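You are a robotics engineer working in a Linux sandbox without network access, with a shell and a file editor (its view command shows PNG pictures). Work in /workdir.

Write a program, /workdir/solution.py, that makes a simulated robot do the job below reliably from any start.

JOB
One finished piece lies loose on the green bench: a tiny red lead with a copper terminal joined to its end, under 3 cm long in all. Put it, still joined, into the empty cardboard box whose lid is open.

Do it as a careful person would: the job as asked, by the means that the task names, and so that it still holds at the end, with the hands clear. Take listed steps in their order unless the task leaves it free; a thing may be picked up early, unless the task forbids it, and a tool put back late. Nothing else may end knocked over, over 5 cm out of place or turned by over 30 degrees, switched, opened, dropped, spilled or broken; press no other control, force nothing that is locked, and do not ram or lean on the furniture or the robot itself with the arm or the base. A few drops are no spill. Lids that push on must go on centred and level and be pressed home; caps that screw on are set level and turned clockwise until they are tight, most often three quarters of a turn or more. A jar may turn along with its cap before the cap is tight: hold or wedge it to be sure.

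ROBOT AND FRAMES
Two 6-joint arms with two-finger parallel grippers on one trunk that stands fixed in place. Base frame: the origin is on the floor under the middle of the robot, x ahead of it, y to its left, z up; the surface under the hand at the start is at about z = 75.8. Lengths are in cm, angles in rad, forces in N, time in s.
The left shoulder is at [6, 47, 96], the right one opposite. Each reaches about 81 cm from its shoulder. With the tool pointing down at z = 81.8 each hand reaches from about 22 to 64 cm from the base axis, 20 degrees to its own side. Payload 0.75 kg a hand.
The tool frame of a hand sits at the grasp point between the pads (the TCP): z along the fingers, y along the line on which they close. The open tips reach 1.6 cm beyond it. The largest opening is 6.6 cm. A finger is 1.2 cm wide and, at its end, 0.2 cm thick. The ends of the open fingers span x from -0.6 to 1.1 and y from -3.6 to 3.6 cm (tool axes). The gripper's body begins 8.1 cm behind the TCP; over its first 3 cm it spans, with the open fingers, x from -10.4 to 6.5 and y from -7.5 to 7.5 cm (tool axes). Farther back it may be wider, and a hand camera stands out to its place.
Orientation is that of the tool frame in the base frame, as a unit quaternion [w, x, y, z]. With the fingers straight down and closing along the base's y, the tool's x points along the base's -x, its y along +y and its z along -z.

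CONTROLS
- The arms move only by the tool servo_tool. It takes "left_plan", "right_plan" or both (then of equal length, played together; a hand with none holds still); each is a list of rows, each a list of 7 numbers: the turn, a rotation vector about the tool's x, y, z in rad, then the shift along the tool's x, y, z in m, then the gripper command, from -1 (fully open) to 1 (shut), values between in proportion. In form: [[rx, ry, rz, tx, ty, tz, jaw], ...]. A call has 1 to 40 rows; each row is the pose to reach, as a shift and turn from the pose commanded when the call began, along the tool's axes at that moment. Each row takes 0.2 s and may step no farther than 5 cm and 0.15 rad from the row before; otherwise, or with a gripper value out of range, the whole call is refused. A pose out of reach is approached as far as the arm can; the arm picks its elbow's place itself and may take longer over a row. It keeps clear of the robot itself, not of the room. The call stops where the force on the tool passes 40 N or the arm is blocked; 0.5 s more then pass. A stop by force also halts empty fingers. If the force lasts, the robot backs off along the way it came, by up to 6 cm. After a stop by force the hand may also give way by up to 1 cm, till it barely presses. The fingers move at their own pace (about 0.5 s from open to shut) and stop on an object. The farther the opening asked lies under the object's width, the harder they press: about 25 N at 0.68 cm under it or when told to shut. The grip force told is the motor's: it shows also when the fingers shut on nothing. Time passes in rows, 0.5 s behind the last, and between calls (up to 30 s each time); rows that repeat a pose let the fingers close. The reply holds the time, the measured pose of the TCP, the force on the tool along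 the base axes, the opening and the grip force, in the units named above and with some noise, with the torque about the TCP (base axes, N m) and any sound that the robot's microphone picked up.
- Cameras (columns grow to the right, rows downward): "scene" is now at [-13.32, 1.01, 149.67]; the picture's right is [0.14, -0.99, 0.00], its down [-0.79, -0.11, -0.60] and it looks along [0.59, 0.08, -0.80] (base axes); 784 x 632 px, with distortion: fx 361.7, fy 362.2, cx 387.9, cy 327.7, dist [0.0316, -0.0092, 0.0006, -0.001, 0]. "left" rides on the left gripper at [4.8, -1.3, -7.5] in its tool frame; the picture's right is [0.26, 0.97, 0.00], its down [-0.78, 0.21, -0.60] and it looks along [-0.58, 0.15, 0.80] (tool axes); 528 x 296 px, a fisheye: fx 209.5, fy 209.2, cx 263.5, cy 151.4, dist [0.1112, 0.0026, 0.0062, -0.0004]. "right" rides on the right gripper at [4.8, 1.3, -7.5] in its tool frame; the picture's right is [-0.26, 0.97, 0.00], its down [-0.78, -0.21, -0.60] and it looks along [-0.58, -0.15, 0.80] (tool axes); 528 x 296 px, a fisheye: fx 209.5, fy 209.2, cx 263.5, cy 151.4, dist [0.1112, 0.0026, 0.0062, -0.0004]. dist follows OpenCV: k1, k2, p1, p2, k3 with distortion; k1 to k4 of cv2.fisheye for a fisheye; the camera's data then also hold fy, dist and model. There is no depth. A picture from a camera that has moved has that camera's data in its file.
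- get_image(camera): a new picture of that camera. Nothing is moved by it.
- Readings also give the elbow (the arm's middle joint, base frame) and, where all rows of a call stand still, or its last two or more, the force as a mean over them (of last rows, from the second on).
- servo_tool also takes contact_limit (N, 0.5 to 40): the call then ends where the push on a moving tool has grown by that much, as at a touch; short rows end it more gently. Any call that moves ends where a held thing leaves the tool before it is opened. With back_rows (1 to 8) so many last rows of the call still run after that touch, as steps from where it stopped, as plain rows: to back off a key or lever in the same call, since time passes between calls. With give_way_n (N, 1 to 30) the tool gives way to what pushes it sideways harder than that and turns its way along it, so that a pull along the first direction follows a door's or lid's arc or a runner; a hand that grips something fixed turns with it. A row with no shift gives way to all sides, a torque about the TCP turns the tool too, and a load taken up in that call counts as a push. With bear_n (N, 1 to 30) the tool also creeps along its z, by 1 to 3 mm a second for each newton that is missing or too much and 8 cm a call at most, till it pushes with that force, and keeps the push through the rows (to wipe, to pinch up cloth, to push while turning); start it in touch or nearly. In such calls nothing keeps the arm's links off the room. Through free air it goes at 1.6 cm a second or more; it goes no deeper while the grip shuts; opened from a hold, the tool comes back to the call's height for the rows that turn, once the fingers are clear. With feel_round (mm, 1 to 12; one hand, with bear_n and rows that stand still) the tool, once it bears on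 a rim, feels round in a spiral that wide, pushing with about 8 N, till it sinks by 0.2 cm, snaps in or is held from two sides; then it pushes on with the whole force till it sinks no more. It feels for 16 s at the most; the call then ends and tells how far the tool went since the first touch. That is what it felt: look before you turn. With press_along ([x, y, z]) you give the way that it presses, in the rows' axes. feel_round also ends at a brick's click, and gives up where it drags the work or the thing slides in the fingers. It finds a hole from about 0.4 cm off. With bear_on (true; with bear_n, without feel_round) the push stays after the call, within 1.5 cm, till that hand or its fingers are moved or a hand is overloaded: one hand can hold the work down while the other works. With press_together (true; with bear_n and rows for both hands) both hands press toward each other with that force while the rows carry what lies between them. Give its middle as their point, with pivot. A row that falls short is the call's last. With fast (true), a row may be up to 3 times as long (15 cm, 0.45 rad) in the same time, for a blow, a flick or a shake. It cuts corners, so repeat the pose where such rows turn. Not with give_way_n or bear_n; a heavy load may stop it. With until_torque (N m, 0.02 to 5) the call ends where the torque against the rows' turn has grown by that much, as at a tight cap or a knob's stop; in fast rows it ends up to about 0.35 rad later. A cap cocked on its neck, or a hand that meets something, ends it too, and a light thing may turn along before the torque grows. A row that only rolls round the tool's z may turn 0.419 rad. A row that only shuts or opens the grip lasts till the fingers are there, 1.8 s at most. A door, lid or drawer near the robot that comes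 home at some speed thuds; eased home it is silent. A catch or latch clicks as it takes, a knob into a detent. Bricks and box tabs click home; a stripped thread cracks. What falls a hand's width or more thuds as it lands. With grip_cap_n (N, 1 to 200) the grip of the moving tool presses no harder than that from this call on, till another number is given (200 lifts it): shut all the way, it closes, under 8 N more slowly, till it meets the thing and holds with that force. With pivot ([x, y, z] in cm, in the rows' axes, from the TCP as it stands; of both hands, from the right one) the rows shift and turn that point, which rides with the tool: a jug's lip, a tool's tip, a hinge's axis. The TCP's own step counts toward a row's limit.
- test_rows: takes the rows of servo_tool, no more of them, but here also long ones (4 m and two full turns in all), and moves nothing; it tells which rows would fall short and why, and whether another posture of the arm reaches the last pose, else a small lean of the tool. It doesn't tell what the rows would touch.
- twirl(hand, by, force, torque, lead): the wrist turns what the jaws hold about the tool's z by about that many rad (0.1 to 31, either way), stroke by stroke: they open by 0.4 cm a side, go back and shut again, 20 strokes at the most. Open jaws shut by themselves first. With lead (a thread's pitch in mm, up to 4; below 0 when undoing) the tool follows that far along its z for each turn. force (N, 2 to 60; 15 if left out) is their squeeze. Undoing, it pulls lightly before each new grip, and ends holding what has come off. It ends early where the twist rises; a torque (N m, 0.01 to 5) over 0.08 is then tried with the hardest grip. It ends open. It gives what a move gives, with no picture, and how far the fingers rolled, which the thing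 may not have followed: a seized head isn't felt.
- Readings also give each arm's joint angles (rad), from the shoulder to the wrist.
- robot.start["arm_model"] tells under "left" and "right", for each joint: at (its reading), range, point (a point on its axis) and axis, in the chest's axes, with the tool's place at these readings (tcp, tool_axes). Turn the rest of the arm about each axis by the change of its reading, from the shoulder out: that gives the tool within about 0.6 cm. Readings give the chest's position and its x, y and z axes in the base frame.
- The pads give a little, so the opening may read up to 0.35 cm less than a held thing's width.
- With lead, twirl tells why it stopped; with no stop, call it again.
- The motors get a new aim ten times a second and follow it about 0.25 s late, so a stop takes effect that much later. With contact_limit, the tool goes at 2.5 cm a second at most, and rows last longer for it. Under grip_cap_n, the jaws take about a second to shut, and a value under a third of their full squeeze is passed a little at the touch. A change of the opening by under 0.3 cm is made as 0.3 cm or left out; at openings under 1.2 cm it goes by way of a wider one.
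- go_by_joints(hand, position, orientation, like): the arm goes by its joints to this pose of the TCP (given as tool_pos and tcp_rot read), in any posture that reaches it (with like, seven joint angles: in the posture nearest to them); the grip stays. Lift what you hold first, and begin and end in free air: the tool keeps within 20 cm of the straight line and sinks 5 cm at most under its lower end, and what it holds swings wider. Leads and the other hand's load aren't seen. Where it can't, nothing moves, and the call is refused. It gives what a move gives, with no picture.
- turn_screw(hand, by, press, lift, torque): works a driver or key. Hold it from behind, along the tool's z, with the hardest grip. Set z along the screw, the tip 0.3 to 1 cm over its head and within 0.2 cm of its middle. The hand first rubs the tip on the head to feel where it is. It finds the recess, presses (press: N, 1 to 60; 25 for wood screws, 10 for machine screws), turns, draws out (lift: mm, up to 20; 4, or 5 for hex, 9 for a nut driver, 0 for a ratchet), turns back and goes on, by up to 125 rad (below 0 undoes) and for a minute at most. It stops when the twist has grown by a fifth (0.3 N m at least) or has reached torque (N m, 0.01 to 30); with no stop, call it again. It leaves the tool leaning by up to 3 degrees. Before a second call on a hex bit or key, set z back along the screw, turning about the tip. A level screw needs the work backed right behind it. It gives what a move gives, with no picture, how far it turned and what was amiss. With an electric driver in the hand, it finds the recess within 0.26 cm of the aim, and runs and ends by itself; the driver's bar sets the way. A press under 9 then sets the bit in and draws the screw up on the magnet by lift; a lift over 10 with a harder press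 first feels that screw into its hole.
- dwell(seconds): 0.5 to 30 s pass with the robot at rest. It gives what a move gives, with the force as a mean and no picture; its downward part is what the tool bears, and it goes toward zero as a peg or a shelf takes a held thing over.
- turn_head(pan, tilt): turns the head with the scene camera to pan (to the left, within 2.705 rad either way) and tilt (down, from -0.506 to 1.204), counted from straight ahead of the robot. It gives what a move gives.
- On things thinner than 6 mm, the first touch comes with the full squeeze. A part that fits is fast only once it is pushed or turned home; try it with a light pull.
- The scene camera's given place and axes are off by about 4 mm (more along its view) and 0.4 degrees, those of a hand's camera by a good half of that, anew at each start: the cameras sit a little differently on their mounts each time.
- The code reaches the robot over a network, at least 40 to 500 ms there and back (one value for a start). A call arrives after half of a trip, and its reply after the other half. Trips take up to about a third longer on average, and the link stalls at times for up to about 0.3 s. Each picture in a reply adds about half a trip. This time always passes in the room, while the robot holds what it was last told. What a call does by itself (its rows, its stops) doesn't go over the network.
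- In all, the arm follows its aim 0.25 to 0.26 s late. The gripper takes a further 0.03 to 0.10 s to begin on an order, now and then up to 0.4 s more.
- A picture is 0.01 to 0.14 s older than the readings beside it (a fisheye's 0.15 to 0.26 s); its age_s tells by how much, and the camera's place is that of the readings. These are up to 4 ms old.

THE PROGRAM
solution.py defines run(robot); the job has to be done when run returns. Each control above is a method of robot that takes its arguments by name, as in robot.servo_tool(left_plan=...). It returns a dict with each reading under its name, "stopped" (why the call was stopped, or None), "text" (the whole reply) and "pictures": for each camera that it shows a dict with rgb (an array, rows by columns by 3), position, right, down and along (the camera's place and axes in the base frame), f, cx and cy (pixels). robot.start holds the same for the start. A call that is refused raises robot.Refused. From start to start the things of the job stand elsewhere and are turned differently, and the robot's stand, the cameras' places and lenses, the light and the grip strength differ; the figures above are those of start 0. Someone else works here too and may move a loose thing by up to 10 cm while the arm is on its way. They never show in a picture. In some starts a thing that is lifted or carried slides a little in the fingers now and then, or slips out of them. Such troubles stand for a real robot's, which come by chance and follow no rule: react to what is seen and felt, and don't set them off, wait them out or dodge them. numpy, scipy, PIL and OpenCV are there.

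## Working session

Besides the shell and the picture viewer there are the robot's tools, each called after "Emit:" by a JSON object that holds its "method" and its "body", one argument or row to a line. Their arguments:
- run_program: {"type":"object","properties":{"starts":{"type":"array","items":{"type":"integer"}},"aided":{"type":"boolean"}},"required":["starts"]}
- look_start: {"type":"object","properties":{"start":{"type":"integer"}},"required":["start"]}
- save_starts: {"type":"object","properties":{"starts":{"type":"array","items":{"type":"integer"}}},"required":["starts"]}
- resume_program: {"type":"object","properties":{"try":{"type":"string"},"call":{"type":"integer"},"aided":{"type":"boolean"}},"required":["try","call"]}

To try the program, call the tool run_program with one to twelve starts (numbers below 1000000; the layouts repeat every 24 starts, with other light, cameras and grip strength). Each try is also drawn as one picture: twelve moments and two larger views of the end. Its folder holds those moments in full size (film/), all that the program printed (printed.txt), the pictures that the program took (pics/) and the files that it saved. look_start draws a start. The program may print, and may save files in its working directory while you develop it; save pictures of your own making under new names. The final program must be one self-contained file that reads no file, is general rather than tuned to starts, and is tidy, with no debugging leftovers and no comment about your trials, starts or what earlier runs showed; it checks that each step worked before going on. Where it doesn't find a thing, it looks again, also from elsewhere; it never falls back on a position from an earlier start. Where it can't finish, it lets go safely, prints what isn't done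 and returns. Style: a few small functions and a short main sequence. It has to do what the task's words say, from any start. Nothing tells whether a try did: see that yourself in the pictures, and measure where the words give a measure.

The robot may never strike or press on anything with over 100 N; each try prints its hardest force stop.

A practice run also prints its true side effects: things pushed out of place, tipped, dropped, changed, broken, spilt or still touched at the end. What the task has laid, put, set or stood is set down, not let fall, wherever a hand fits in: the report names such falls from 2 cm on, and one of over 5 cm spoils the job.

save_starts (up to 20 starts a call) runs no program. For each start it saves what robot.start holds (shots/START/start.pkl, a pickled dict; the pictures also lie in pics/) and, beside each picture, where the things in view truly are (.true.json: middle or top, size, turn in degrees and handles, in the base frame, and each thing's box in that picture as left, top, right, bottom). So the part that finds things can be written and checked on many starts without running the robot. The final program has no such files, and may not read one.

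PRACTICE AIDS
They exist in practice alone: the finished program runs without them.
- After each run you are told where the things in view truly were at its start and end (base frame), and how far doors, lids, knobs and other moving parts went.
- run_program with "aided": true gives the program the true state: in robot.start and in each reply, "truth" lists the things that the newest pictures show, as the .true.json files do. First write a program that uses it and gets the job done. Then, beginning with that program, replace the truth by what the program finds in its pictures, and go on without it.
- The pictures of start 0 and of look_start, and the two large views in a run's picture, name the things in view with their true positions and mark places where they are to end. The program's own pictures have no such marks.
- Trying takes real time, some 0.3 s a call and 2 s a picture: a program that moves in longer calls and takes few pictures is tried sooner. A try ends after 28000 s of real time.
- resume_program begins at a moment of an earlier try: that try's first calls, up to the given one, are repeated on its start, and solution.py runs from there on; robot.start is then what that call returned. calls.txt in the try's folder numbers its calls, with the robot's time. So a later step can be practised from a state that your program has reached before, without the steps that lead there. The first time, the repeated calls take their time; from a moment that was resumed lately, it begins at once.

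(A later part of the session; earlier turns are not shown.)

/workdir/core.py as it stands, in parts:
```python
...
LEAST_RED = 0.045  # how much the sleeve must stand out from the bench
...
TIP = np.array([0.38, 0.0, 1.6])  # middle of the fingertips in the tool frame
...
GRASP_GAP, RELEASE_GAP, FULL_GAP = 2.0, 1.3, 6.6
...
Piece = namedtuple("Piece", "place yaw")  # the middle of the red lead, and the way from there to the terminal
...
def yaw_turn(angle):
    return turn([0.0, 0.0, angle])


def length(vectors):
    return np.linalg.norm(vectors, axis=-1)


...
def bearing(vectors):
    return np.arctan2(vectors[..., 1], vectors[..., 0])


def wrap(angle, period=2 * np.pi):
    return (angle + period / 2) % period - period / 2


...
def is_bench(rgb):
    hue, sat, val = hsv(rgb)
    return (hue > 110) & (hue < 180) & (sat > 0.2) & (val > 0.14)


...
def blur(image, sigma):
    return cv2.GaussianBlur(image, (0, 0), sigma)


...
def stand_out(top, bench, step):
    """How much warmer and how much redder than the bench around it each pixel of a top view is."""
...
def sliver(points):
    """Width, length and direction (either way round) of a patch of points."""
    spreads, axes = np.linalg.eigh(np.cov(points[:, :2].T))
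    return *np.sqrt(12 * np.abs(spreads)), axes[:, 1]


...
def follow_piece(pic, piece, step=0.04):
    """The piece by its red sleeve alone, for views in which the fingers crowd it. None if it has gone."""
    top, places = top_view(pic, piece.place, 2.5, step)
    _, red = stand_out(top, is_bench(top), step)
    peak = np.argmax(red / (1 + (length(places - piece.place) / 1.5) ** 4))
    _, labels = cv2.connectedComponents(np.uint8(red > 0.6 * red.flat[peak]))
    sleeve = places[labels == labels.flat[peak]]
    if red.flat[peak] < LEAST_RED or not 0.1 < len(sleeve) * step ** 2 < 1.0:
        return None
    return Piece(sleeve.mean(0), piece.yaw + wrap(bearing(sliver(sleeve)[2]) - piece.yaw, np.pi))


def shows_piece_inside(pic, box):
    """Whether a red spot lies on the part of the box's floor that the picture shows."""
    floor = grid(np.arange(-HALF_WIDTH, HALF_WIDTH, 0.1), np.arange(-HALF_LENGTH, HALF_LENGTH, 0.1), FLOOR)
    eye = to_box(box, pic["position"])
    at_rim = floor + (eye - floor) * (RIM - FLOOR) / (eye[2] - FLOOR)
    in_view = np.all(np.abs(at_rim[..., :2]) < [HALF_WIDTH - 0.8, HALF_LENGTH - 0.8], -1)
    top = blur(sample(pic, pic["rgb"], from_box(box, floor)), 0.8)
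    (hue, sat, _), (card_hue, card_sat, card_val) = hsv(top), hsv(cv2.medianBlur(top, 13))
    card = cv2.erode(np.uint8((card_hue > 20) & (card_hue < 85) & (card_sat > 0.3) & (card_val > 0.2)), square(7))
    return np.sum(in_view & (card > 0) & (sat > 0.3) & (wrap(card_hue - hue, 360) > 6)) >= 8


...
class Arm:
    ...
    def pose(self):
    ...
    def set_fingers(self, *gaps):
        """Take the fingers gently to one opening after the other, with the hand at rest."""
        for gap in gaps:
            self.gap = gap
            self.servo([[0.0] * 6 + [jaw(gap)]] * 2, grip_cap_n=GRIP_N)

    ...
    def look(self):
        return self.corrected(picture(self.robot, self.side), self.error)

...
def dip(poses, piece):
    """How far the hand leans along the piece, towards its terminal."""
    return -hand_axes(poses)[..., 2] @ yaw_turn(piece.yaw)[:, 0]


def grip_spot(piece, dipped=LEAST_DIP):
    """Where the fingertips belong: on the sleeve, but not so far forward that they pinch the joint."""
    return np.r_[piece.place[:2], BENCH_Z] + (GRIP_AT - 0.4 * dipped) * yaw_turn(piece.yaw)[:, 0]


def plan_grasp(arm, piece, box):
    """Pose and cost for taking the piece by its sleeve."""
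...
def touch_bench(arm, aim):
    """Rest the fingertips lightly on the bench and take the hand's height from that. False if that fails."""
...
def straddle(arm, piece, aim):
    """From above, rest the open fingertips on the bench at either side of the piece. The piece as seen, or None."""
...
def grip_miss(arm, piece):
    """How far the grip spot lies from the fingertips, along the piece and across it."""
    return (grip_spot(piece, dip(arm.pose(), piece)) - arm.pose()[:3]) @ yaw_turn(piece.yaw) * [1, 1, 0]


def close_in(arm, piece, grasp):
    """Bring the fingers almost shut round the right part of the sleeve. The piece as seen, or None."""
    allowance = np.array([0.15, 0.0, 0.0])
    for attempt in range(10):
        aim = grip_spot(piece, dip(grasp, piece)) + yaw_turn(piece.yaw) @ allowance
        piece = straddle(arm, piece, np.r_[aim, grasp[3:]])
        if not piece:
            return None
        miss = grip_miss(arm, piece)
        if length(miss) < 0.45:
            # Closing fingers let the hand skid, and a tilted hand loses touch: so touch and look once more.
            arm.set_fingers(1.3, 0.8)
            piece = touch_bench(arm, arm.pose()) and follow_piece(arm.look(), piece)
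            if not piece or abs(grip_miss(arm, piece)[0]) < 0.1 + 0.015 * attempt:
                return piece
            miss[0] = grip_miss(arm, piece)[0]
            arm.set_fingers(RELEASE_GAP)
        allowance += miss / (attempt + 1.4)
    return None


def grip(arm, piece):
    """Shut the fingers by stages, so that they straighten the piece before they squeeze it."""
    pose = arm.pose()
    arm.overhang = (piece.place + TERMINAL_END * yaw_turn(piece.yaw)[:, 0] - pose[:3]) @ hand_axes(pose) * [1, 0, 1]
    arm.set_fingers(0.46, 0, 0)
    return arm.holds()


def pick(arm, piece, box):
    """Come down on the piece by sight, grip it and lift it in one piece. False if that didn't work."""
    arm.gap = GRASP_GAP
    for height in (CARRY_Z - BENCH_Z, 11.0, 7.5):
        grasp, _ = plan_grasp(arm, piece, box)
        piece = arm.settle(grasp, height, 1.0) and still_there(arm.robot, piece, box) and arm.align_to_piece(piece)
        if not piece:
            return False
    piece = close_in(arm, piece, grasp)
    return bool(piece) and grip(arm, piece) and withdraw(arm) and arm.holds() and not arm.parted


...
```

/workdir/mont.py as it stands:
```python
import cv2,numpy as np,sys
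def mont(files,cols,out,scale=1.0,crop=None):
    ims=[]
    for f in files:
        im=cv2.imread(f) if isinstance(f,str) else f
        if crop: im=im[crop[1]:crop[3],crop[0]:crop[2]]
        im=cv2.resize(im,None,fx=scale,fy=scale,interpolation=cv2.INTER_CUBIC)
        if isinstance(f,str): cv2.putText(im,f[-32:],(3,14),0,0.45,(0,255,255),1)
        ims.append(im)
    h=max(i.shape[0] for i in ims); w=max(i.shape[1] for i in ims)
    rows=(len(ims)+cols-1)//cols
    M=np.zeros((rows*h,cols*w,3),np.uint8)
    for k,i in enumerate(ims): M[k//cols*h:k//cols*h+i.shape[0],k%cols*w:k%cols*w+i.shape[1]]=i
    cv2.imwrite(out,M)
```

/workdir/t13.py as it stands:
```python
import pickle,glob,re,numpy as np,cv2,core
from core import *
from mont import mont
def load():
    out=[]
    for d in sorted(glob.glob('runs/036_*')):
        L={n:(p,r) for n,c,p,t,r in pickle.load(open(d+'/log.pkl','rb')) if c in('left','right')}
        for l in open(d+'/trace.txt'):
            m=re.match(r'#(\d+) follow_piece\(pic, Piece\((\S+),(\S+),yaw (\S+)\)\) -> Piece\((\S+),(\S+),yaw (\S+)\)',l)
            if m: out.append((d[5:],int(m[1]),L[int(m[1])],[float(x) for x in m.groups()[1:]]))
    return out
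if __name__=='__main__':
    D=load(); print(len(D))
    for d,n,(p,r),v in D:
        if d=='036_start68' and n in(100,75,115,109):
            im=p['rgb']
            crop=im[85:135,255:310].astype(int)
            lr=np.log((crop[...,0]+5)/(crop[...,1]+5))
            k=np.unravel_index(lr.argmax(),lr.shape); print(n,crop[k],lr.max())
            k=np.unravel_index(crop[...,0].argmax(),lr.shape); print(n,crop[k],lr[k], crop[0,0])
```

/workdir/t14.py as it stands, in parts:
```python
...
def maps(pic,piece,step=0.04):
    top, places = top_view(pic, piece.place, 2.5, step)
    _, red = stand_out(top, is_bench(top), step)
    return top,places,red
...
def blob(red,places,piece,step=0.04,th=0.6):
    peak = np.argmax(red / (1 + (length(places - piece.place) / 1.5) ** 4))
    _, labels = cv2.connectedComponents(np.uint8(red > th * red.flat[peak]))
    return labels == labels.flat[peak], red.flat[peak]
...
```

```bash
cd /workdir && cat > t16.py <<'E'
import re,sys,glob,numpy as np
from core import *
for d in sorted(glob.glob(f'runs/{sys.argv[1]}_*')):
    L=[l for l in open(d+'/trace.txt') if 'truth' not in l]; out=[]
    for i,l in enumerate(L):
        m=re.match(r'#\d+ move_bear_n\((\w+), \[(.*?)\]\) -> \w+ off \[(.*?)\].*gap (\S+)/',l)
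        if m and 'follow_piece' in L[i+2]:
            g=np.array(m[2].split(),float); off=np.array(m[3].split(),float); pose=g+off; pose[3:]=np.radians(pose[3:])
            a=np.array(re.search(r'touch_bench\(\w+, \[(.*?)\]',L[i+1])[1].split(),float)
            f=re.search(r'-> Piece\((\S+),(\S+),yaw (\S+)\)',L[i+2])
            if not f: out.append('None'); continue
            pc=Piece(np.array([float(f[1]),float(f[2]),76.2]),np.radians(float(f[3])))
            miss=(grip_spot(pc,dip(pose,pc))-pose[:3])@yaw_turn(pc.yaw); sk=(pose[:3]-a[:3])@yaw_turn(pc.yaw)
            out.append(('*%.2f/%.2f'%(*miss[:2],)) if float(m[4])<1.5 else '%.2f/%.2f(skid %.2f/%.2f)'%(*miss[:2],*sk[:2]))
    print(d[9:],' '.join(out))
E
python t16.py 036; grep -v truth runs/036_start33/trace.txt | sed -n 20,62p | cut -c1-190
```

```text
start0 -0.28/0.08(skid 0.16/-0.02) *0.02/0.12
start116 0.21/-0.23(skid -0.24/0.21) *0.19/0.14 0.19/0.02(skid -0.25/0.23) *0.08/0.22
start16 -0.34/0.14(skid 0.13/-0.11) *-0.15/-0.08 -0.15/-0.30(skid 0.09/0.18) *-0.01/-0.12
start212 0.29/-0.19(skid -0.30/0.23) *0.48/0.06 -0.53/0.00(skid -0.14/0.20) 0.64/-0.12(skid -0.20/0.28) -0.05/0.07(skid -0.49/0.22) *0.11/0.13
start3 -0.22/0.17(skid 0.12/-0.10) *0.02/0.23
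start33 0.26/-0.62(skid -0.42/0.65) -0.33/0.44(skid -0.02/0.02) -0.49/0.03(skid 0.28/0.27) -0.27/0.25(skid 0.21/0.07) *-0.16/0.09 -0.34/0.13(skid 0.30/0.08) *-0.23/0.03 -0.01/0.10(skid 0.07/0.07) *0.13/-0.04
start44 0.28/-0.29(skid -0.43/0.32) *0.25/0.10 0.10/-0.02(skid -0.19/0.31) *0.48/0.19 0.15/0.16(skid -0.37/0.16) *0.58/0.16 -0.53/-0.06(skid -0.13/0.24) -0.07/-0.05(skid -0.34/0.35) *0.59/0.08 -0.31/-0.02(skid -0.35/0.35) *-0.20/-0.04 -0.12/0.10(skid -0.38/0.28) *0.94/0.04 -0.46/0.17(skid -0.45/0.21) -0.44/-0.06(skid -0.28/0.29) -0.40/0.08(skid -0.21/0.22) *0.48/-0.08 -0.14/0.18(skid 0.03/-0.17) *0.00/0.19
start57 -0.11/-0.13(skid -0.07/0.09) *-0.06/0.06
start68 0.58/-0.24(skid -0.35/0.23) -0.29/-0.09(skid -0.35/0.26) *-0.38/0.02 -0.66/-0.01(skid 0.19/0.22) 0.03/-0.05(skid -0.25/0.29) *0.36/-0.04 -0.11/-0.07(skid -0.35/0.27) *0.48/0.15 -0.42/0.02(skid -0.24/0.15) -0.10/-0.05(skid -0.31/0.25) *1.07/0.29 -0.31/0.07(skid -0.40/0.14) *-0.15/0.15
start7 -0.07/-0.08(skid 0.02/0.07) *0.00/-0.17
#8 move(left, [ 29.05  -5.18  87.    11.7    4.7  -21.2 ]) -> True off [-0.21 -0.02  0.44 -0.3  -0.5  -0.6 ] F [1.2, -5.7, 5.3] d 56.8 gap 1.97/0.1 t 14.1
#8 settle(left, [ 33.33  -4.22  76.    11.7    4.7  -21.2 ], 11.00, 1.00) -> True 
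#9 find_piece(pic, [33.19 -4.22 76.2 ], 14) -> Piece(33.22,-4.19,yaw -180) 
#9 find_box(pic, Box(38.51,7.29,6.8)) -> Box(38.68,7.28,7.0) 
#9 still_there(, Piece(33.19,-4.22,yaw -179), Box(38.51,7.29,6.8)) -> True 
#10 find_piece(pic, [33.19 -4.22 76.2 ], 7, 0.04) -> Piece(33.05,-4.36,yaw -178) 
#10 align_to_piece(left, Piece(33.19,-4.22,yaw -179)) -> Piece(33.19,-4.22,yaw -178) err [ 1.3 -1.1  0.4] [0.34 0.48 0.08] sd [2.1 1.9 2.8] [0.53 0.46 0.39]
#10 plan_grasp(left, Piece(33.19,-4.22,yaw -178), Box(38.51,7.29,6.8)) -> [[ 33.33  -4.22  76.    12.7    5.   -20.8 ], 2.85] 
#11 move(left, [ 30.47  -4.9   83.5   12.7    5.   -20.8 ]) -> True off [-0.05  0.08 -0.58 -0.2   0.8   0.4 ] F [-6.7, 20.0, 1.7] d 57.0 gap 1.97/0.1 t 16.4
#11 settle(left, [ 33.33  -4.22  76.    12.7    5.   -20.8 ], 7.50, 1.00) -> True 
#12 find_piece(pic, [33.19 -4.22 76.2 ], 14) -> None 
#12 find_box(pic, Box(38.51,7.29,6.8)) -> Box(38.56,7.24,6.6) 
#12 still_there(, Piece(33.19,-4.22,yaw -178), Box(38.51,7.29,6.8)) -> True 
#13 find_piece(pic, [33.19 -4.22 76.2 ], 7, 0.04) -> Piece(33.24,-4.33,yaw -178) 
#13 align_to_piece(left, Piece(33.19,-4.22,yaw -178)) -> Piece(33.19,-4.22,yaw -178) err [ 1.1 -1.2  0.3] [0.28 0.6  0.08] sd [2.  1.8 2.8] [0.41 0.31 0.37]
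#14 move(left, [ 32.14  -4.49  79.    12.7    5.   -20.8 ]) -> True off [ 0.09 -0.22  0.29  0.3  -0.7   0.1 ] F [-1.1, -0.3, 4.8] d 56.8 gap 1.97/0.0 t 18.7
#14 settle(left, [ 33.28  -4.22  76.    12.7    5.   -20.8 ], 3.00, 0.50) -> True 
#16 follow_piece(pic, Piece(33.19,-4.22,yaw -178)) -> Piece(33.25,-4.15,yaw -176) 
#16 align_to_piece(left, Piece(33.19,-4.22,yaw -178)) -> Piece(33.19,-4.22,yaw -176) err [ 1.2 -1.4  0.5] [0.24 0.54 0.05] sd [1.9 1.7 2.7] [0.34 0.2  0.36]
#17 move(left, [ 32.9   -4.31  77.    12.7    5.   -20.8 ]) -> True off [ 0.19  0.11 -0.22  0.4   0.5   0.1 ] F [-5.9, 10.4, 4.8] d 56.8 gap 1.97/0.0 t 20.3
#18 move(left, [ 32.9   -4.31  77.    12.7    5.   -20.8 ]) -> True off [ 0.11  0.21 -0.56 -0.1   0.4   0.2 ] F [4.5, -12.3, 0.5] d 56.7 gap 1.97/0.0 t 21.4
#19 move(left, [ 32.9   -4.31  77.    12.7    5.   -20.8 ]) -> True off [-0.06  0.23 -0.57 -0.1   0.6   0.1 ] F [-0.1, 4.5, -1.0] d 56.7 gap 1.97/0.0 t 22.5
#20 move(left, [ 32.9   -4.31  77.    12.7    5.   -20.8 ]) -> True off [-0.06  0.2  -0.58 -0.3   0.5   0.1 ] F [2.8, -7.3, -4.0] d 56.6 gap 1.97/0.0 t 23.6
#20 settle(left, [ 33.28  -4.22  76.    12.7    5.   -20.8 ], 1.00, 0.25) -> True 
#21 follow_piece(pic, Piece(33.19,-4.22,yaw -178)) -> Piece(33.23,-4.31,yaw -175) 
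#21 align_to_piece(left, Piece(33.19,-4.22,yaw -178)) -> Piece(33.19,-4.22,yaw -175) err [ 1.  -1.5  0.4] [0.22 0.62 0.04] sd [1.8 1.7 2.7] [0.36 0.15 0.34]
#22 move_bear_n(left, [ 33.13  -4.26  76.4   12.7    5.   -20.8 ]) -> True off [ 0.57 -0.61 -0.25 -0.1  -1.7  -0.5 ] F [-12.3, 24.4, 10.5] d 57.0 gap 2.04/2.2 t 26.7
#22 touch_bench(left, [ 33.28  -4.22  76.    12.7    5.   -20.8 ]) -> True err [ 1.  -1.5  0.4] [0.17 0.6  0.09] sd [1.8 1.6 2.7] [0.16 0.11 0.1 ]
#23 follow_piece(pic, Piece(33.19,-4.22,yaw -178)) -> Piece(33.19,-4.25,yaw -180) 
#24 move(left, [ 33.92  -5.58  78.55  12.6    1.2  -22.1 ]) -> True off [-0.06  0.52 -2.33 -0.    1.6   0.9 ] F [7.8, -25.1, -4.9] d 57.1 gap 1.99/0.0 t 27.8
#25 move(left, [ 32.56  -5.05  79.    12.6    3.4  -21.3 ]) -> True off [ 0.45  0.25 -0.64  0.1   0.   -0.2 ] F [9.9, -26.4, -7.1] d 56.8 gap 1.97/0.0 t 29.3
#26 move(left, [ 31.98  -4.07  79.    12.7    5.   -20.8 ]) -> True off [ 0.05 -0.11  0.17 -0.1   0.2  -0.1 ] F [9.4, -24.4, -6.7] d 56.6 gap 1.97/0.1 t 30.4
#26 settle(left, [ 33.12  -3.8   76.    12.7    5.   -20.8 ], 3.00, 0.50) -> True 
#28 follow_piece(pic, Piece(33.19,-4.25,yaw -180)) -> Piece(33.16,-4.31,yaw -182) 
#28 align_to_piece(left, Piece(33.19,-4.25,yaw -180)) -> Piece(33.19,-4.25,yaw -182) err [ 1.1 -1.5  0.4] [0.19 0.65 0.09] sd [1.8 1.7 2.7] [0.19 0.13 0.14]
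#29 move(left, [ 32.74  -3.89  77.    12.7    5.   -20.8 ]) -> True off [-0.4  -0.43  1.61 -0.1  -1.1  -0.3 ] F [3.8, -13.7, 1.7] d 56.3 gap 1.97/0.0 t 32.0
#30 move(left, [ 32.74  -3.89  77.    12.7    5.   -20.8 ]) -> True off [ 0.01 -0.05  0.56  0.2  -0.4  -0.2 ] F [-6.3, 15.4, 5.0] d 56.3 gap 1.97/0.2 t 33.1
#31 move(left, [ 32.74  -3.89  77.    12.7    5.   -20.8 ]) -> True off [ 0.07 -0.11 -0.08  0.2  -0.2  -0.  ] F [-6.6, 16.7, 2.5] d 56.5 gap 1.97/0.0 t 34.2
#31 settle(left, [ 33.12  -3.8   76.    12.7    5.   -20.8 ], 1.00, 0.25) -> True 
#32 follow_piece(pic, Piece(33.19,-4.25,yaw -180)) -> Piece(33.25,-4.32,yaw -182) 
#32 align_to_piece(left, Piece(33.19,-4.25,yaw -180)) -> Piece(33.19,-4.25,yaw -182) err [ 1.  -1.6  0.4] [0.14 0.71 0.08] sd [1.9 1.7 2.7] [0.19 0.1  0.16]
#33 move_bear_n(left, [ 32.78  -3.88  76.91  12.7    5.   -20.8 ]) -> True off [ 0.36  0.06 -0.74  0.1  -0.2  -0.1 ] F [-8.4, 15.7, 9.3] d 56.5 gap 2.04/1.5 t 37.3
#33 touch_bench(left, [ 33.12  -3.8   76.    12.7    5.   -20.8 ]) -> True err [ 1.  -1.6  0.4] [0.13 0.71 0.09] sd [1.9 1.8 2.7] [0.15 0.1  0.09]
```

```bash
cd /workdir && for s in 44 68 116 212 33 57; do echo == $s; python - <<E
import re
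last=None;prev=''
for l in open('runs/036_start$s/trace.txt'):
    m=re.search(r"\('box', (.*?)\)",l)
    if m and m[1]!=last: last=m[1]; print(last,'after',prev[:110].strip())
    if l.startswith('#'): prev=l
E
done; ls runs/036_start116/film; python - <<'E'
import pickle,cv2,numpy as np
from mont import mont
L=pickle.load(open('/workdir/runs/036_start116/log.pkl','rb'))
print([(n,c) for n,c,*_ in L])
E
```

```text
== 44
[54.2, 3.3, 79.2], -36.0 after 
[54.3, 3.4, 79.2], -36.0 after #25 set_fingers(left, 1.30) -> None at [ 44.06  -3.31  76.19 -23.2  -10.4  -25.3 ] gap 1.3/0.0
== 68
[54.2, 3.3, 79.2], -36.0 after 
[54.2, 3.2, 79.2], -36.0 after #18 align_to_piece(left, Piece(46.01,-1.25,yaw 144)) -> Piece(46.01,-1.25,yaw 148) err [ 0.5 -4.1  1.1] [ 1.16
[54.3, 3.2, 79.2], -35.0 after #20 follow_piece(pic, Piece(46.01,-1.25,yaw 144)) -> Piece(45.69,-1.02,yaw 145)
== 116
[54.2, 3.3, 79.2], -36.0 after 
== 212
[54.2, 3.3, 79.2], -36.0 after 
[54.3, 3.2, 79.2], -35.0 after #25 set_fingers(left, 1.30) -> None at [ 45.08  -2.69  76.2  -21.2   -9.7  -26.5 ] gap 1.2/0.1
== 33
[38.1, 6.7, 79.2], 7.0 after 
== 57
[38.1, 6.7, 79.2], 7.0 after 
00_0s.png
01_6s.png
02_12s.png
03_16s.png
04_27s.png
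05_33s.png
06_45s.png
07_52s.png
08_61s.png
09_73s.png
10_78s.png
11_85s.png
[(4, 'scene'), (7, 'scene'), (8, 'left'), (10, 'scene'), (11, 'left'), (13, 'scene'), (14, 'left'), (16, 'left'), (17, 'left'), (19, 'left'), (21, 'left'), (25, 'left'), (30, 'left'), (31, 'left'), (34, 'left'), (36, 'left'), (40, 'left'), (46, 'scene'), (48, 'left'), (50, 'left'), (52, 'left'), (59, 'left'), (59, 'inside')]
```

View /workdir/runs/036_start116/film.png

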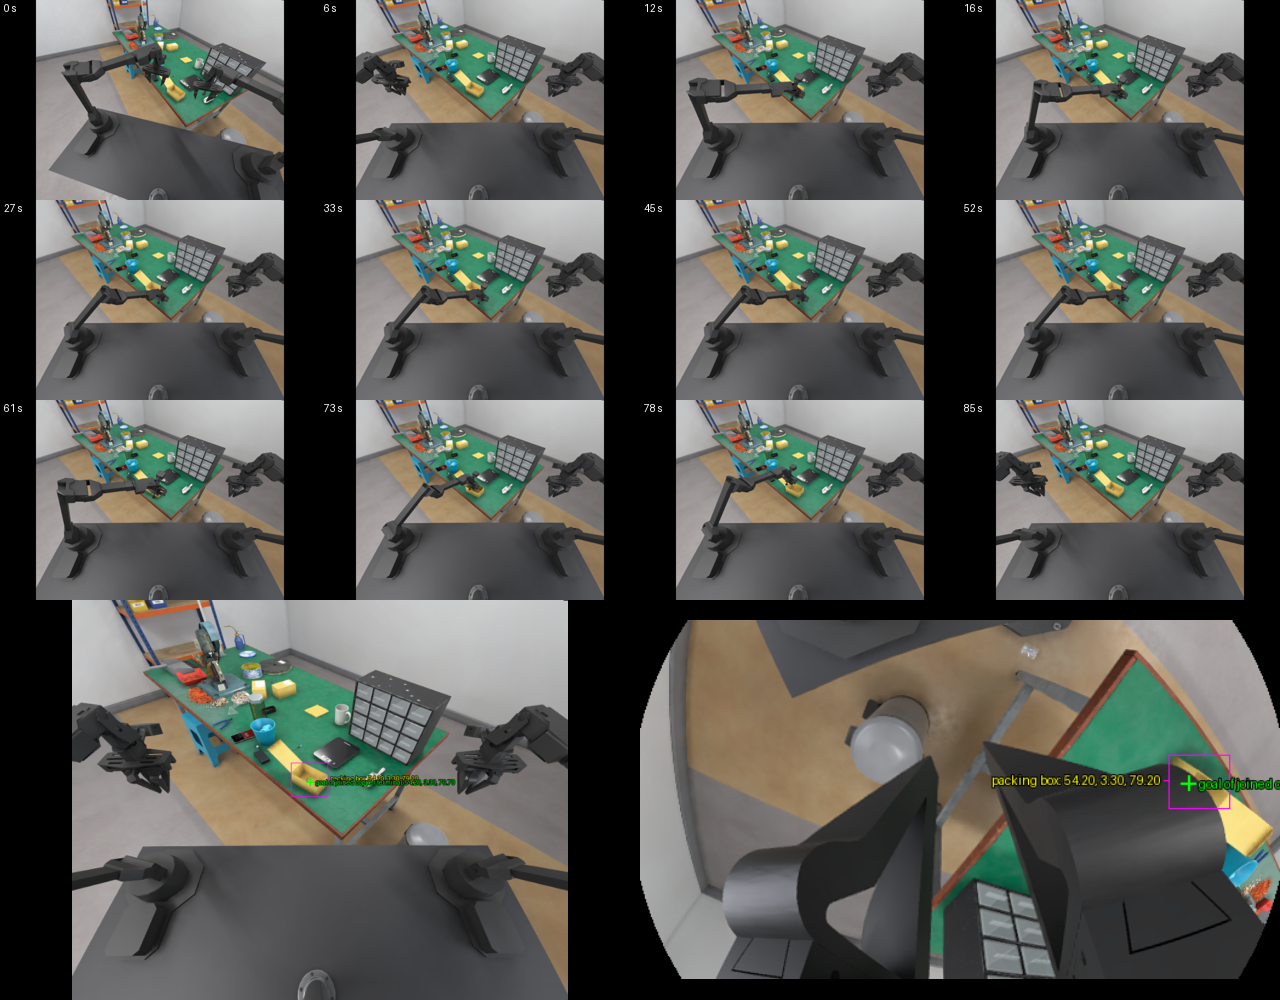

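```bash
cd /workdir && cat > t17.py <<'E'
from t14 import *
C=pickle.load(open('cases.pkl','rb')); np.set_printoptions(suppress=True,precision=2,linewidth=200)
out=[];oth=[]
for name,p,piece,gap in C:
    top,places,red=maps(p,piece)
    new=red*120/(blur(top[...,1],2)+20)
    a=places[blob(red,places,piece)[0]].mean(0); m,pk=blob(new,places,piece,th=0.55); b=places[m].mean(0)
    dist=cv2.distanceTransform(np.uint8(~m),cv2.DIST_L2,3)*0.04
    oth.append((new[dist>1.5].max(),pk))
    if name[:3] in('034','035'):
        # which way is the terminal: brighter side
        u=yaw_turn(piece.yaw)[:,0]; br=[top[length(places-b-s*1.1*u)<0.4][:,0].mean() for s in (1,-1)]
        out.append((gap,(b-a)@u*np.sign(br[0]-br[1])))
out=np.array(out); print('narrow',np.median(out[out[:,0]<1.5,1]),'wide',np.median(out[out[:,0]>1.5,1]))
oth=np.array(oth); print(np.percentile(oth[:,0],[50,90,99,100]),np.percentile(oth[:,1],[0,1,50]))
E
python t17.py
```

```text
narrow -0.004931603395088323 wide 0.025128101590384068
[0.07 0.14 0.26 0.37] [0.25 0.33 0.59]
```

```bash
cd /workdir && cp core.py core_v9.py && python - <<'E'
s=open('core.py').read()
old=s[s.index("    _, red = stand_out(top, is_bench(top), step)\n    peak"):s.index("def shows_piece_inside")]
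new='''    _, red = stand_out(top, is_bench(top), step)
    red *= 120 / (blur(top[..., 1], 0.08 / step) + 20)  # so that a shaded sleeve outdoes a bright terminal
    peak = np.argmax(red / (1 + (length(places - piece.place) / 1.5) ** 4))
    _, labels = cv2.connectedComponents(np.uint8(red > 0.55 * red.flat[peak]))
    sleeve = places[labels == labels.flat[peak]]
    if red.flat[peak] < 3 * LEAST_RED or not 0.1 < len(sleeve) * step ** 2 < 1.0:
        return None
    return Piece(sleeve.mean(0), piece.yaw + wrap(bearing(sliver(sleeve)[2]) - piece.yaw, np.pi))


'''
s=s.replace(old,new)
old=s[s.index("def close_in"):s.index("def grip(arm")]
new='''def close_in(arm, piece, box):
    """Bring the fingers almost shut round the right part of the sleeve. The piece as seen, or None."""
    allowance = np.array([0.15, 0.0, 0.0])
    for attempt in range(10):
        grasp, _ = plan_grasp(arm, piece, box)
        if length(grasp[3:] - arm.pose()[3:]) > 0.5:
            return None
        aim = grip_spot(piece, dip(grasp, piece)) + yaw_turn(piece.yaw) @ allowance
        planned_yaw, piece = piece.yaw, straddle(arm, piece, np.r_[aim, grasp[3:]])
        if not piece:
            return None
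        miss = grip_miss(arm, piece)
        if length(miss) < 0.45:
            # Closing fingers let the hand skid, and a tilted hand loses touch: so touch and look once more.
            arm.set_fingers(1.3, 0.8)
            piece = touch_bench(arm, arm.pose()) and follow_piece(arm.look(), piece)
            if not piece:
                return None
            miss[0] = grip_miss(arm, piece)[0]
            if max(abs(miss[0]), 0.5 * abs(piece.yaw - planned_yaw)) < 0.1 + 0.015 * attempt:
                return piece
            arm.set_fingers(RELEASE_GAP)
        allowance += miss / (attempt + 1.4)
    return None


'''
s=s.replace(old,new)
s=s.replace("    piece = close_in(arm, piece, grasp)\n","    piece = close_in(arm, piece, box)\n")
open('core.py','w').write(s)
E
python - <<'E'
# follow_piece on all logged views at 1 and 3 cm too
import sys; sys.path.insert(0,'/workdir')
import os; os.chdir('/workdir')
from t13 import *
import time
bad=0;dd=[]
for d,n,(p,r),v in load():
    side='left' if length(np.array(r['left_tool_pos'])-p['position'])<12 else 'right'
    ax=Rotation.from_quat(np.roll(r[side+'_tcp_rot'],-1)).as_matrix(); tip=r[side+'_tool_pos']+ax@TIP
    pl=tip+ax[:,2]*(76.2-tip[2])/ax[2,2]
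    pc=follow_piece(p,Piece(pl,np.radians(v[2])))
    if pc is None: print(d,n,'None')
    else: dd.append((length(pc.place-pl),np.degrees(wrap(pc.yaw-np.radians(v[5])))))
dd=np.array(dd); print(np.percentile(dd[:,0],[50,95,100]),np.percentile(dd[:,1],[0,5,50,95,100]))
E
```

```text
[0.34982474 0.8945497  1.62946573] [-6.87598717 -5.40470126 -1.64389677  1.43998042 12.77986758]
```

```bash
cd /workdir && cat core.py debug_tail.py > solution.py && python -c "import solution" && echo ok
```

```text
ok
```

Emit:
{"method": "run_program", "body": {
  "starts": [44,68,284,308,332,356,380,404,428,33,177,201],
  "aided": true
}}

```text
start 44: the program ran to its end; ended at 112 s after 92 calls; force stops 0; side effects: none; picture: runs/037_start44/film.png
truly, at the start (base frame, cm): packing box middle [54.2, 3.3, 79.2], turned -36.0 degrees; packing box lid middle [62.5, 14.8, 86.4], turned to 150.0 degrees (shut 0.0, open 150.0); parts scoop middle [57.3, -29.0, 77.6], turned -45.0 degrees; parts scale tare button middle [66.4, -9.1, 77.9], slid to -0.0 (shut 0.0, open 0.2)
truly, at the end (base frame, cm): joined copper terminal middle [54.7, 2.7, 76.6], turned 54.0 degrees; packing box middle [54.2, 3.2, 79.2], turned -35.0 degrees
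truly, parts that move: packing box lid turns from 0 (shut) to 150 (open) degrees: 150 at the start, 150 to 150 on the way, 150 at the end; parts scale tare button slides from 0 (shut) to 2 (open) mm: -0 at the start, -0 to -0 on the way, -0 at the end
#4 survey(, None) -> [Box(53.83,2.61,325.0), Piece(43.99,-2.76,yaw 140)] 
#72 grip left at -0.27/-0.02 skew -180 dip 17 side 8 gap 0.29 F 8
The piece lies in the box.

start 68: the program ran to its end; ended at 131 s after 103 calls; force stops 0; side effects: none; picture: runs/037_start68/film.png
truly, at the start (base frame, cm): packing box middle [54.2, 3.3, 79.2], turned -36.0 degrees; packing box lid middle [62.5, 14.8, 86.4], turned to 150.0 degrees (shut 0.0, open 150.0); parts scoop middle [57.3, -29.0, 77.6], turned -45.0 degrees; parts scale tare button middle [66.4, -9.1, 77.9], slid to -0.0 (shut 0.0, open 0.2)
truly, at the end (base frame, cm): joined copper terminal middle [55.5, 3.1, 76.7], turned -36.0 degrees; packing box middle [54.4, 3.1, 79.2], turned -34.0 degrees
truly, parts that move: packing box lid turns from 0 (shut) to 150 (open) degrees: 150 at the start, 150 to 150 on the way, 150 at the end; parts scale tare button slides from 0 (shut) to 2 (open) mm: -0 at the start, -0 to -0 on the way, -0 at the end
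#4 survey(, None) -> [Box(55.85,4.13,325.1), Piece(45.90,-1.07,yaw 137)] 
#84 grip left at -0.19/0.05 skew -169 dip 25 side 1 gap 0.27 F 9
The piece lies in the box.

start 284: the program ran to its end; ended at 86 s after 61 calls; force stops 0; side effects: none; picture: runs/037_start284/film.png
truly, at the start (base frame, cm): packing box middle [54.2, 3.3, 79.2], turned -36.0 degrees; packing box lid middle [62.5, 14.8, 86.4], turned to 150.0 degrees (shut 0.0, open 150.0); parts scoop middle [57.3, -29.0, 77.6], turned -45.0 degrees; parts scale tare button middle [66.4, -9.1, 77.9], slid to -0.0 (shut 0.0, open 0.2); power bank middle [72.5, 29.4, 77.1], turned -143.0 degrees
truly, at the end (base frame, cm): joined copper terminal middle [56.7, 5.0, 76.6], turned 55.0 degrees; packing box middle [54.5, 3.4, 79.2], turned -35.0 degrees
truly, parts that move: packing box lid turns from 0 (shut) to 150 (open) degrees: 150 at the start, 150 to 150 on the way, 150 at the end; parts scale tare button slides from 0 (shut) to 2 (open) mm: -0 at the start, -0 to -0 on the way, -0 at the end
#4 survey(, None) -> [Box(55.81,3.96,325.1), Piece(46.03,-1.42,yaw 138)] 
#42 grip left at -0.23/-0.16 skew -158 dip 24 side -0 gap 0.28 F 7
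The piece lies in the box.

start 308: the program ran to its end; ended at 79 s after 57 calls; force stops 0; side effects: lead came off; picture: runs/037_start308/film.png
truly, at the start (base frame, cm): packing box middle [54.2, 3.3, 79.2], turned -36.0 degrees; parts scoop middle [57.3, -29.0, 77.6], turned -45.0 degrees; parts scale tare button middle [66.4, -9.1, 77.9], slid to -0.0 (shut 0.0, open 0.2); packing box lid middle [62.5, 14.8, 86.4], turned to 150.0 degrees (shut 0.0, open 150.0)
truly, at the end (base frame, cm): joined copper terminal middle [37.5, -2.9, 76.2], turned -27.0 degrees; packing box middle [54.2, 3.3, 79.2], turned -36.0 degrees
truly, parts that move: parts scale tare button slides from 0 (shut) to 2 (open) mm: -0 at the start, -0 to -0 on the way, -0 at the end; packing box lid turns from 0 (shut) to 150 (open) degrees: 150 at the start, 150 to 150 on the way, 150 at the end
#4 survey(, None) -> [Box(54.37,3.19,324.5), Piece(44.59,-2.21,yaw 137)] 
      SOUND ['heard: pop']
#42 grip left at -0.37/-0.27 skew -162 dip 23 side 3 gap 0.29 F 9
#44 pick(left, Piece(44.59,-2.21,yaw 137), Box(54.37,3.19,324.5)) -> False 
#52 put_on_bench(left, Box(54.37,3.19,324.5)) -> True 
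Not done: the joined piece is not in the box; its terminal was heard to come off.

start 332: the program ran to its end; ended at 93 s after 80 calls; force stops 0; side effects: none; picture: runs/037_start332/film.png
truly, at the start (base frame, cm): packing box middle [54.2, 3.3, 79.2], turned -36.0 degrees; packing box lid middle [62.5, 14.8, 86.4], turned to 150.0 degrees (shut 0.0, open 150.0); parts scoop middle [57.3, -29.0, 77.6], turned -45.0 degrees; parts scale tare button middle [66.4, -9.1, 77.9], slid to -0.0 (shut 0.0, open 0.2)
truly, at the end (base frame, cm): joined copper terminal middle [56.4, 4.4, 76.6], turned 54.0 degrees; packing box middle [54.4, 3.6, 79.2], turned -37.0 degrees
truly, parts that move: packing box lid turns from 0 (shut) to 150 (open) degrees: 150 at the start, 150 to 150 on the way, 150 at the end; parts scale tare button slides from 0 (shut) to 2 (open) mm: -0 at the start, -0 to -0 on the way, -0 at the end
#4 survey(, None) -> [Box(55.33,3.59,325.1), Piece(45.44,-1.75,yaw 137)] 
#61 grip left at -0.29/-0.01 skew -167 dip 23 side 2 gap 0.25 F 9
The piece lies in the box.

start 356: the program ran to its end; ended at 134 s after 119 calls; force stops 0; side effects: none; picture: runs/037_start356/film.png
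truly, at the start (base frame, cm): packing box middle [54.2, 3.3, 79.2], turned -36.0 degrees; packing box lid middle [62.5, 14.8, 86.4], turned to 150.0 degrees (shut 0.0, open 150.0); parts scoop middle [57.3, -29.0, 77.6], turned -45.0 degrees; parts scale tare button middle [66.4, -9.1, 77.9], slid to -0.0 (shut 0.0, open 0.2); power bank middle [72.5, 29.4, 77.1], turned -143.0 degrees
truly, at the end (base frame, cm): joined copper terminal middle [55.0, 2.3, 76.6], turned 53.0 degrees; packing box middle [54.2, 3.3, 79.2], turned -36.0 degrees
truly, parts that move: packing box lid turns from 0 (shut) to 150 (open) degrees: 150 at the start, 150 to 150 on the way, 150 at the end; parts scale tare button slides from 0 (shut) to 2 (open) mm: -0 at the start, -0 to -0 on the way, -0 at the end
#4 survey(, None) -> [Box(56.01,3.32,324.3), Piece(46.28,-1.93,yaw 138)] 
#99 grip left at -0.28/0.21 skew -179 dip 16 side 7 gap 0.25 F 7
The piece lies in the box.

start 380: the program ran to its end; ended at 72 s after 62 calls; force stops 0; side effects: none; picture: runs/037_start380/film.png
truly, at the start (base frame, cm): packing box middle [54.2, 3.3, 79.2], turned -36.0 degrees; parts scoop middle [57.3, -29.0, 77.6], turned -45.0 degrees; packing box lid middle [62.5, 14.8, 86.4], turned to 150.0 degrees (shut 0.0, open 150.0); parts scale tare button middle [66.4, -9.1, 77.9], slid to -0.0 (shut 0.0, open 0.2)
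truly, at the end (base frame, cm): joined copper terminal middle [55.8, 2.7, 76.7], turned -37.0 degrees; packing box middle [54.4, 3.4, 79.2], turned -36.0 degrees
truly, parts that move: packing box lid turns from 0 (shut) to 150 (open) degrees: 150 at the start, 150 to 150 on the way, 150 at the end; parts scale tare button slides from 0 (shut) to 2 (open) mm: -0 at the start, -0 to -0 on the way, -0 at the end
#4 survey(, None) -> [Box(55.49,3.34,324.9), Piece(45.40,-2.00,yaw 137)] 
#42 grip left at -0.32/-0.04 skew -178 dip 15 side 7 gap 0.26 F 8
The piece lies in the box.

start 404: the program ran to its end; ended at 74 s after 61 calls; force stops 0; side effects: none; picture: runs/037_start404/film.png
truly, at the start (base frame, cm): packing box middle [54.2, 3.3, 79.2], turned -36.0 degrees; packing box lid middle [62.5, 14.8, 86.4], turned to 150.0 degrees (shut 0.0, open 150.0); parts scoop middle [57.3, -29.0, 77.6], turned -45.0 degrees; parts scale tare button middle [66.4, -9.1, 77.9], slid to -0.0 (shut 0.0, open 0.2)
truly, at the end (base frame, cm): joined copper terminal middle [56.8, 5.5, 76.6], turned 54.0 degrees; packing box middle [54.3, 3.4, 79.2], turned -36.0 degrees
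truly, parts that move: packing box lid turns from 0 (shut) to 150 (open) degrees: 150 at the start, 150 to 150 on the way, 150 at the end; parts scale tare button slides from 0 (shut) to 2 (open) mm: -0 at the start, -0 to -0 on the way, -0 at the end
#4 survey(, None) -> [Box(55.41,3.17,324.4), Piece(45.49,-2.39,yaw 140)] 
#42 grip left at -0.33/0.08 skew -176 dip 18 side 7 gap 0.25 F 10
The piece lies in the box.

start 428: the program ran to its end; ended at 108 s after 82 calls; force stops 0; side effects: lead was pushed out of place; lead came off; picture: runs/037_start428/film.png
truly, at the start (base frame, cm): packing box middle [54.2, 3.3, 79.2], turned -36.0 degrees; packing box lid middle [62.5, 14.8, 86.4], turned to 150.0 degrees (shut 0.0, open 150.0); parts scoop middle [57.3, -29.0, 77.6], turned -45.0 degrees; power bank middle [72.5, 29.4, 77.1], turned -143.0 degrees; parts scale tare button middle [66.4, -9.1, 77.9], slid to -0.0 (shut 0.0, open 0.2)
truly, at the end (base frame, cm): joined copper terminal middle [51.8, -7.7, 76.6], turned -72.0 degrees; packing box middle [56.9, -3.1, 79.2], turned -18.0 degrees
truly, parts that move: packing box lid turns from 0 (shut) to 150 (open) degrees: 150 at the start, 150 to 150 on the way, 150 at the end; parts scale tare button slides from 0 (shut) to 2 (open) mm: -0 at the start, -0 to -0 on the way, -0 at the end; second third parts cabinet drawer slides from 0 (shut) to 125 (open) mm: 0 at the start, 0 to 0 on the way, 0 at the end; top third parts cabinet drawer slides from 0 (shut) to 125 (open) mm: 0 at the start, 0 to 0 on the way, 0 at the end; second second parts cabinet drawer slides from 0 (shut) to 125 (open) mm: 0 at the start, 0 to 0 on the way, 0 at the end; third third parts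 cabinet drawer slides from 0 (shut) to 125 (open) mm: 0 at the start, 0 to 0 on the way, 0 at the end; top second parts cabinet drawer slides from 0 (shut) to 125 (open) mm: 0 at the start, 0 to 0 on the way, 0 at the end; third second parts cabinet drawer slides from 0 (shut) to 125 (open) mm: 0 at the start, 0 to 0 on the way, 0 at the end
#4 survey(, None) -> [Box(53.64,3.89,325.2), Piece(43.62,-1.32,yaw 140)] 
#12 still_there(, Piece(43.62,-1.32,yaw 143), Box(53.64,3.89,325.2)) -> False 
#12 pick(left, Piece(43.62,-1.32,yaw 140), Box(53.64,3.89,325.2)) -> False 
#17 survey(, Box(53.64,3.89,325.2)) -> [Box(56.34,-2.49,342.7), Piece(43.70,-1.42,yaw 140)] 
#62 grip right at -0.06/0.03 skew -179 dip 5 side 3 gap 0.26 F 9
      SOUND ['heard: pop']
Not done: the joined piece is not in the box; its terminal was heard to come off.

start 33: the program ran to its end; ended at 77 s after 61 calls; force stops 0; side effects: none; picture: runs/037_start33/film.png
truly, at the start (base frame, cm): packing box middle [38.1, 6.7, 79.2], turned 7.0 degrees; packing box lid middle [36.4, 20.9, 86.4], turned to 150.0 degrees (shut 0.0, open 150.0); power bank middle [30.5, 37.0, 77.1], turned -98.0 degrees; parts scale tare button middle [53.4, 5.5, 77.9], slid to -0.0 (shut 0.0, open 0.2); earphone cord middle [41.1, 36.2, 76.1]; parts scoop middle [61.0, -15.0, 77.6], turned 0.0 degrees; earphone jack middle [51.6, 30.0, 76.3], turned -90.0 degrees
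truly, at the end (base frame, cm): joined copper terminal middle [36.9, 6.6, 76.7], turned 8.0 degrees; packing box middle [38.1, 6.7, 79.2], turned 7.0 degrees; packing box lid middle [36.4, 20.9, 86.4], turned to 150.0 degrees (shut 0.0, open 150.0); power bank middle [30.5, 37.0, 77.1], turned -98.0 degrees; used blue glove middle [41.7, 47.0, 81.3]; teal scrap pail middle [41.4, 47.4, 81.3], turned -90.0 degrees; earphone middle [34.3, 46.2, 76.7], turned -85.0 degrees; tea bottle cap middle [48.3, 60.7, 93.3], turned -162.0 degrees; earphone cord middle [41.1, 36.2, 76.1]; phone middle [35.6, 59.8, 76.4], turned -102.0 degrees; tea bottle middle [48.3, 60.7, 85.0], turned -162.0 degrees; earphone jack middle [51.6, 30.0, 76.3], turned -90.0 degrees
truly, parts that move: packing box lid turns from 0 (shut) to 150 (open) degrees: 150 at the start, 150 to 150 on the way, 150 at the end; parts scale tare button slides from 0 (shut) to 2 (open) mm: -0 at the start, -0 to -0 on the way, -0 at the end
#4 survey(, None) -> [Box(38.57,7.34,6.7), Piece(33.08,-4.22,yaw 178)] 
#41 grip left at -0.13/-0.13 skew -169 dip 20 side 0 gap 0.29 F 9
The piece lies in the box.

start 177: the program ran to its end; ended at 129 s after 89 calls; force stops 0; side effects: none; picture: runs/037_start177/film.png
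truly, at the start (base frame, cm): packing box middle [38.1, 6.7, 79.2], turned 7.0 degrees; packing box lid middle [36.4, 20.9, 86.4], turned to 150.0 degrees (shut 0.0, open 150.0); power bank middle [30.5, 37.0, 77.1], turned -98.0 degrees; parts scale tare button middle [53.4, 5.5, 77.9], slid to -0.0 (shut 0.0, open 0.2); earphone cord middle [41.1, 36.2, 76.1]
truly, at the end (base frame, cm): joined copper terminal middle [36.5, 5.2, 76.6], turned 95.0 degrees; packing box middle [38.1, 6.7, 79.2], turned 7.0 degrees; power bank middle [30.5, 37.0, 77.1], turned -98.0 degrees; packing box lid middle [36.4, 20.9, 86.4], turned to 150.0 degrees (shut 0.0, open 150.0); used blue glove middle [41.7, 47.0, 81.3]; teal scrap pail middle [41.4, 47.4, 81.3], turned -90.0 degrees; earphone middle [34.3, 46.2, 76.7], turned -85.0 degrees; tea bottle cap middle [48.3, 60.7, 93.3], turned -162.0 degrees; earphone cord middle [41.1, 36.2, 76.1]; phone middle [35.6, 59.8, 76.4], turned -102.0 degrees; tea bottle middle [48.3, 60.7, 85.0], turned -162.0 degrees; earphone jack middle [51.6, 30.0, 76.3], turned -90.0 degrees
truly, parts that move: packing box lid turns from 0 (shut) to 150 (open) degrees: 150 at the start, 150 to 150 on the way, 150 at the end; parts scale tare button slides from 0 (shut) to 2 (open) mm: -0 at the start, -0 to -0 on the way, -0 at the end
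#4 survey(, None) -> [Box(38.79,7.25,7.5), Piece(33.73,-4.63,yaw -180)] 
#69 grip left at -0.26/0.14 skew 179 dip 10 side 4 gap 0.25 F 10
The piece lies in the box.

start 201: the program ran to its end; ended at 80 s after 62 calls; force stops 0; side effects: none; picture: runs/037_start201/film.png
truly, at the start (base frame, cm): packing box middle [38.1, 6.7, 79.2], turned 7.0 degrees; packing box lid middle [36.4, 20.9, 86.4], turned to 150.0 degrees (shut 0.0, open 150.0); power bank middle [30.5, 37.0, 77.1], turned -98.0 degrees; earphone cord middle [41.1, 36.2, 76.1]; parts scale tare button middle [53.4, 5.5, 77.9], slid to -0.0 (shut 0.0, open 0.2); used blue glove middle [41.7, 47.0, 81.3]; teal scrap pail middle [41.4, 47.4, 81.3], turned -90.0 degrees
truly, at the end (base frame, cm): joined copper terminal middle [36.5, 7.4, 76.7], turned 7.0 degrees; packing box middle [38.1, 6.7, 79.2], turned 7.0 degrees; power bank middle [30.5, 37.0, 77.1], turned -98.0 degrees; packing box lid middle [36.4, 20.9, 86.4], turned to 150.0 degrees (shut 0.0, open 150.0); used blue glove middle [41.7, 47.0, 81.3]; teal scrap pail middle [41.4, 47.4, 81.3], turned -90.0 degrees; earphone middle [34.3, 46.2, 76.7], turned -85.0 degrees; tea bottle cap middle [48.3, 60.7, 93.3], turned -162.0 degrees; earphone cord middle [41.1, 36.2, 76.1]; phone middle [35.6, 59.8, 76.4], turned -102.0 degrees; tea bottle middle [48.3, 60.7, 85.0], turned -162.0 degrees; earphone jack middle [51.6, 30.0, 76.3], turned -90.0 degrees
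truly, parts that move: packing box lid turns from 0 (shut) to 150 (open) degrees: 150 at the start, 150 to 150 on the way, 150 at the end; parts scale tare button slides from 0 (shut) to 2 (open) mm: -0 at the start, -0 to -0 on the way, -0 at the end
#4 survey(, None) -> [Box(38.54,6.75,7.2), Piece(33.19,-4.91,yaw 179)] 
#42 grip left at -0.30/0.14 skew 165 dip 13 side 3 gap 0.26 F 9
The piece lies in the box.
```

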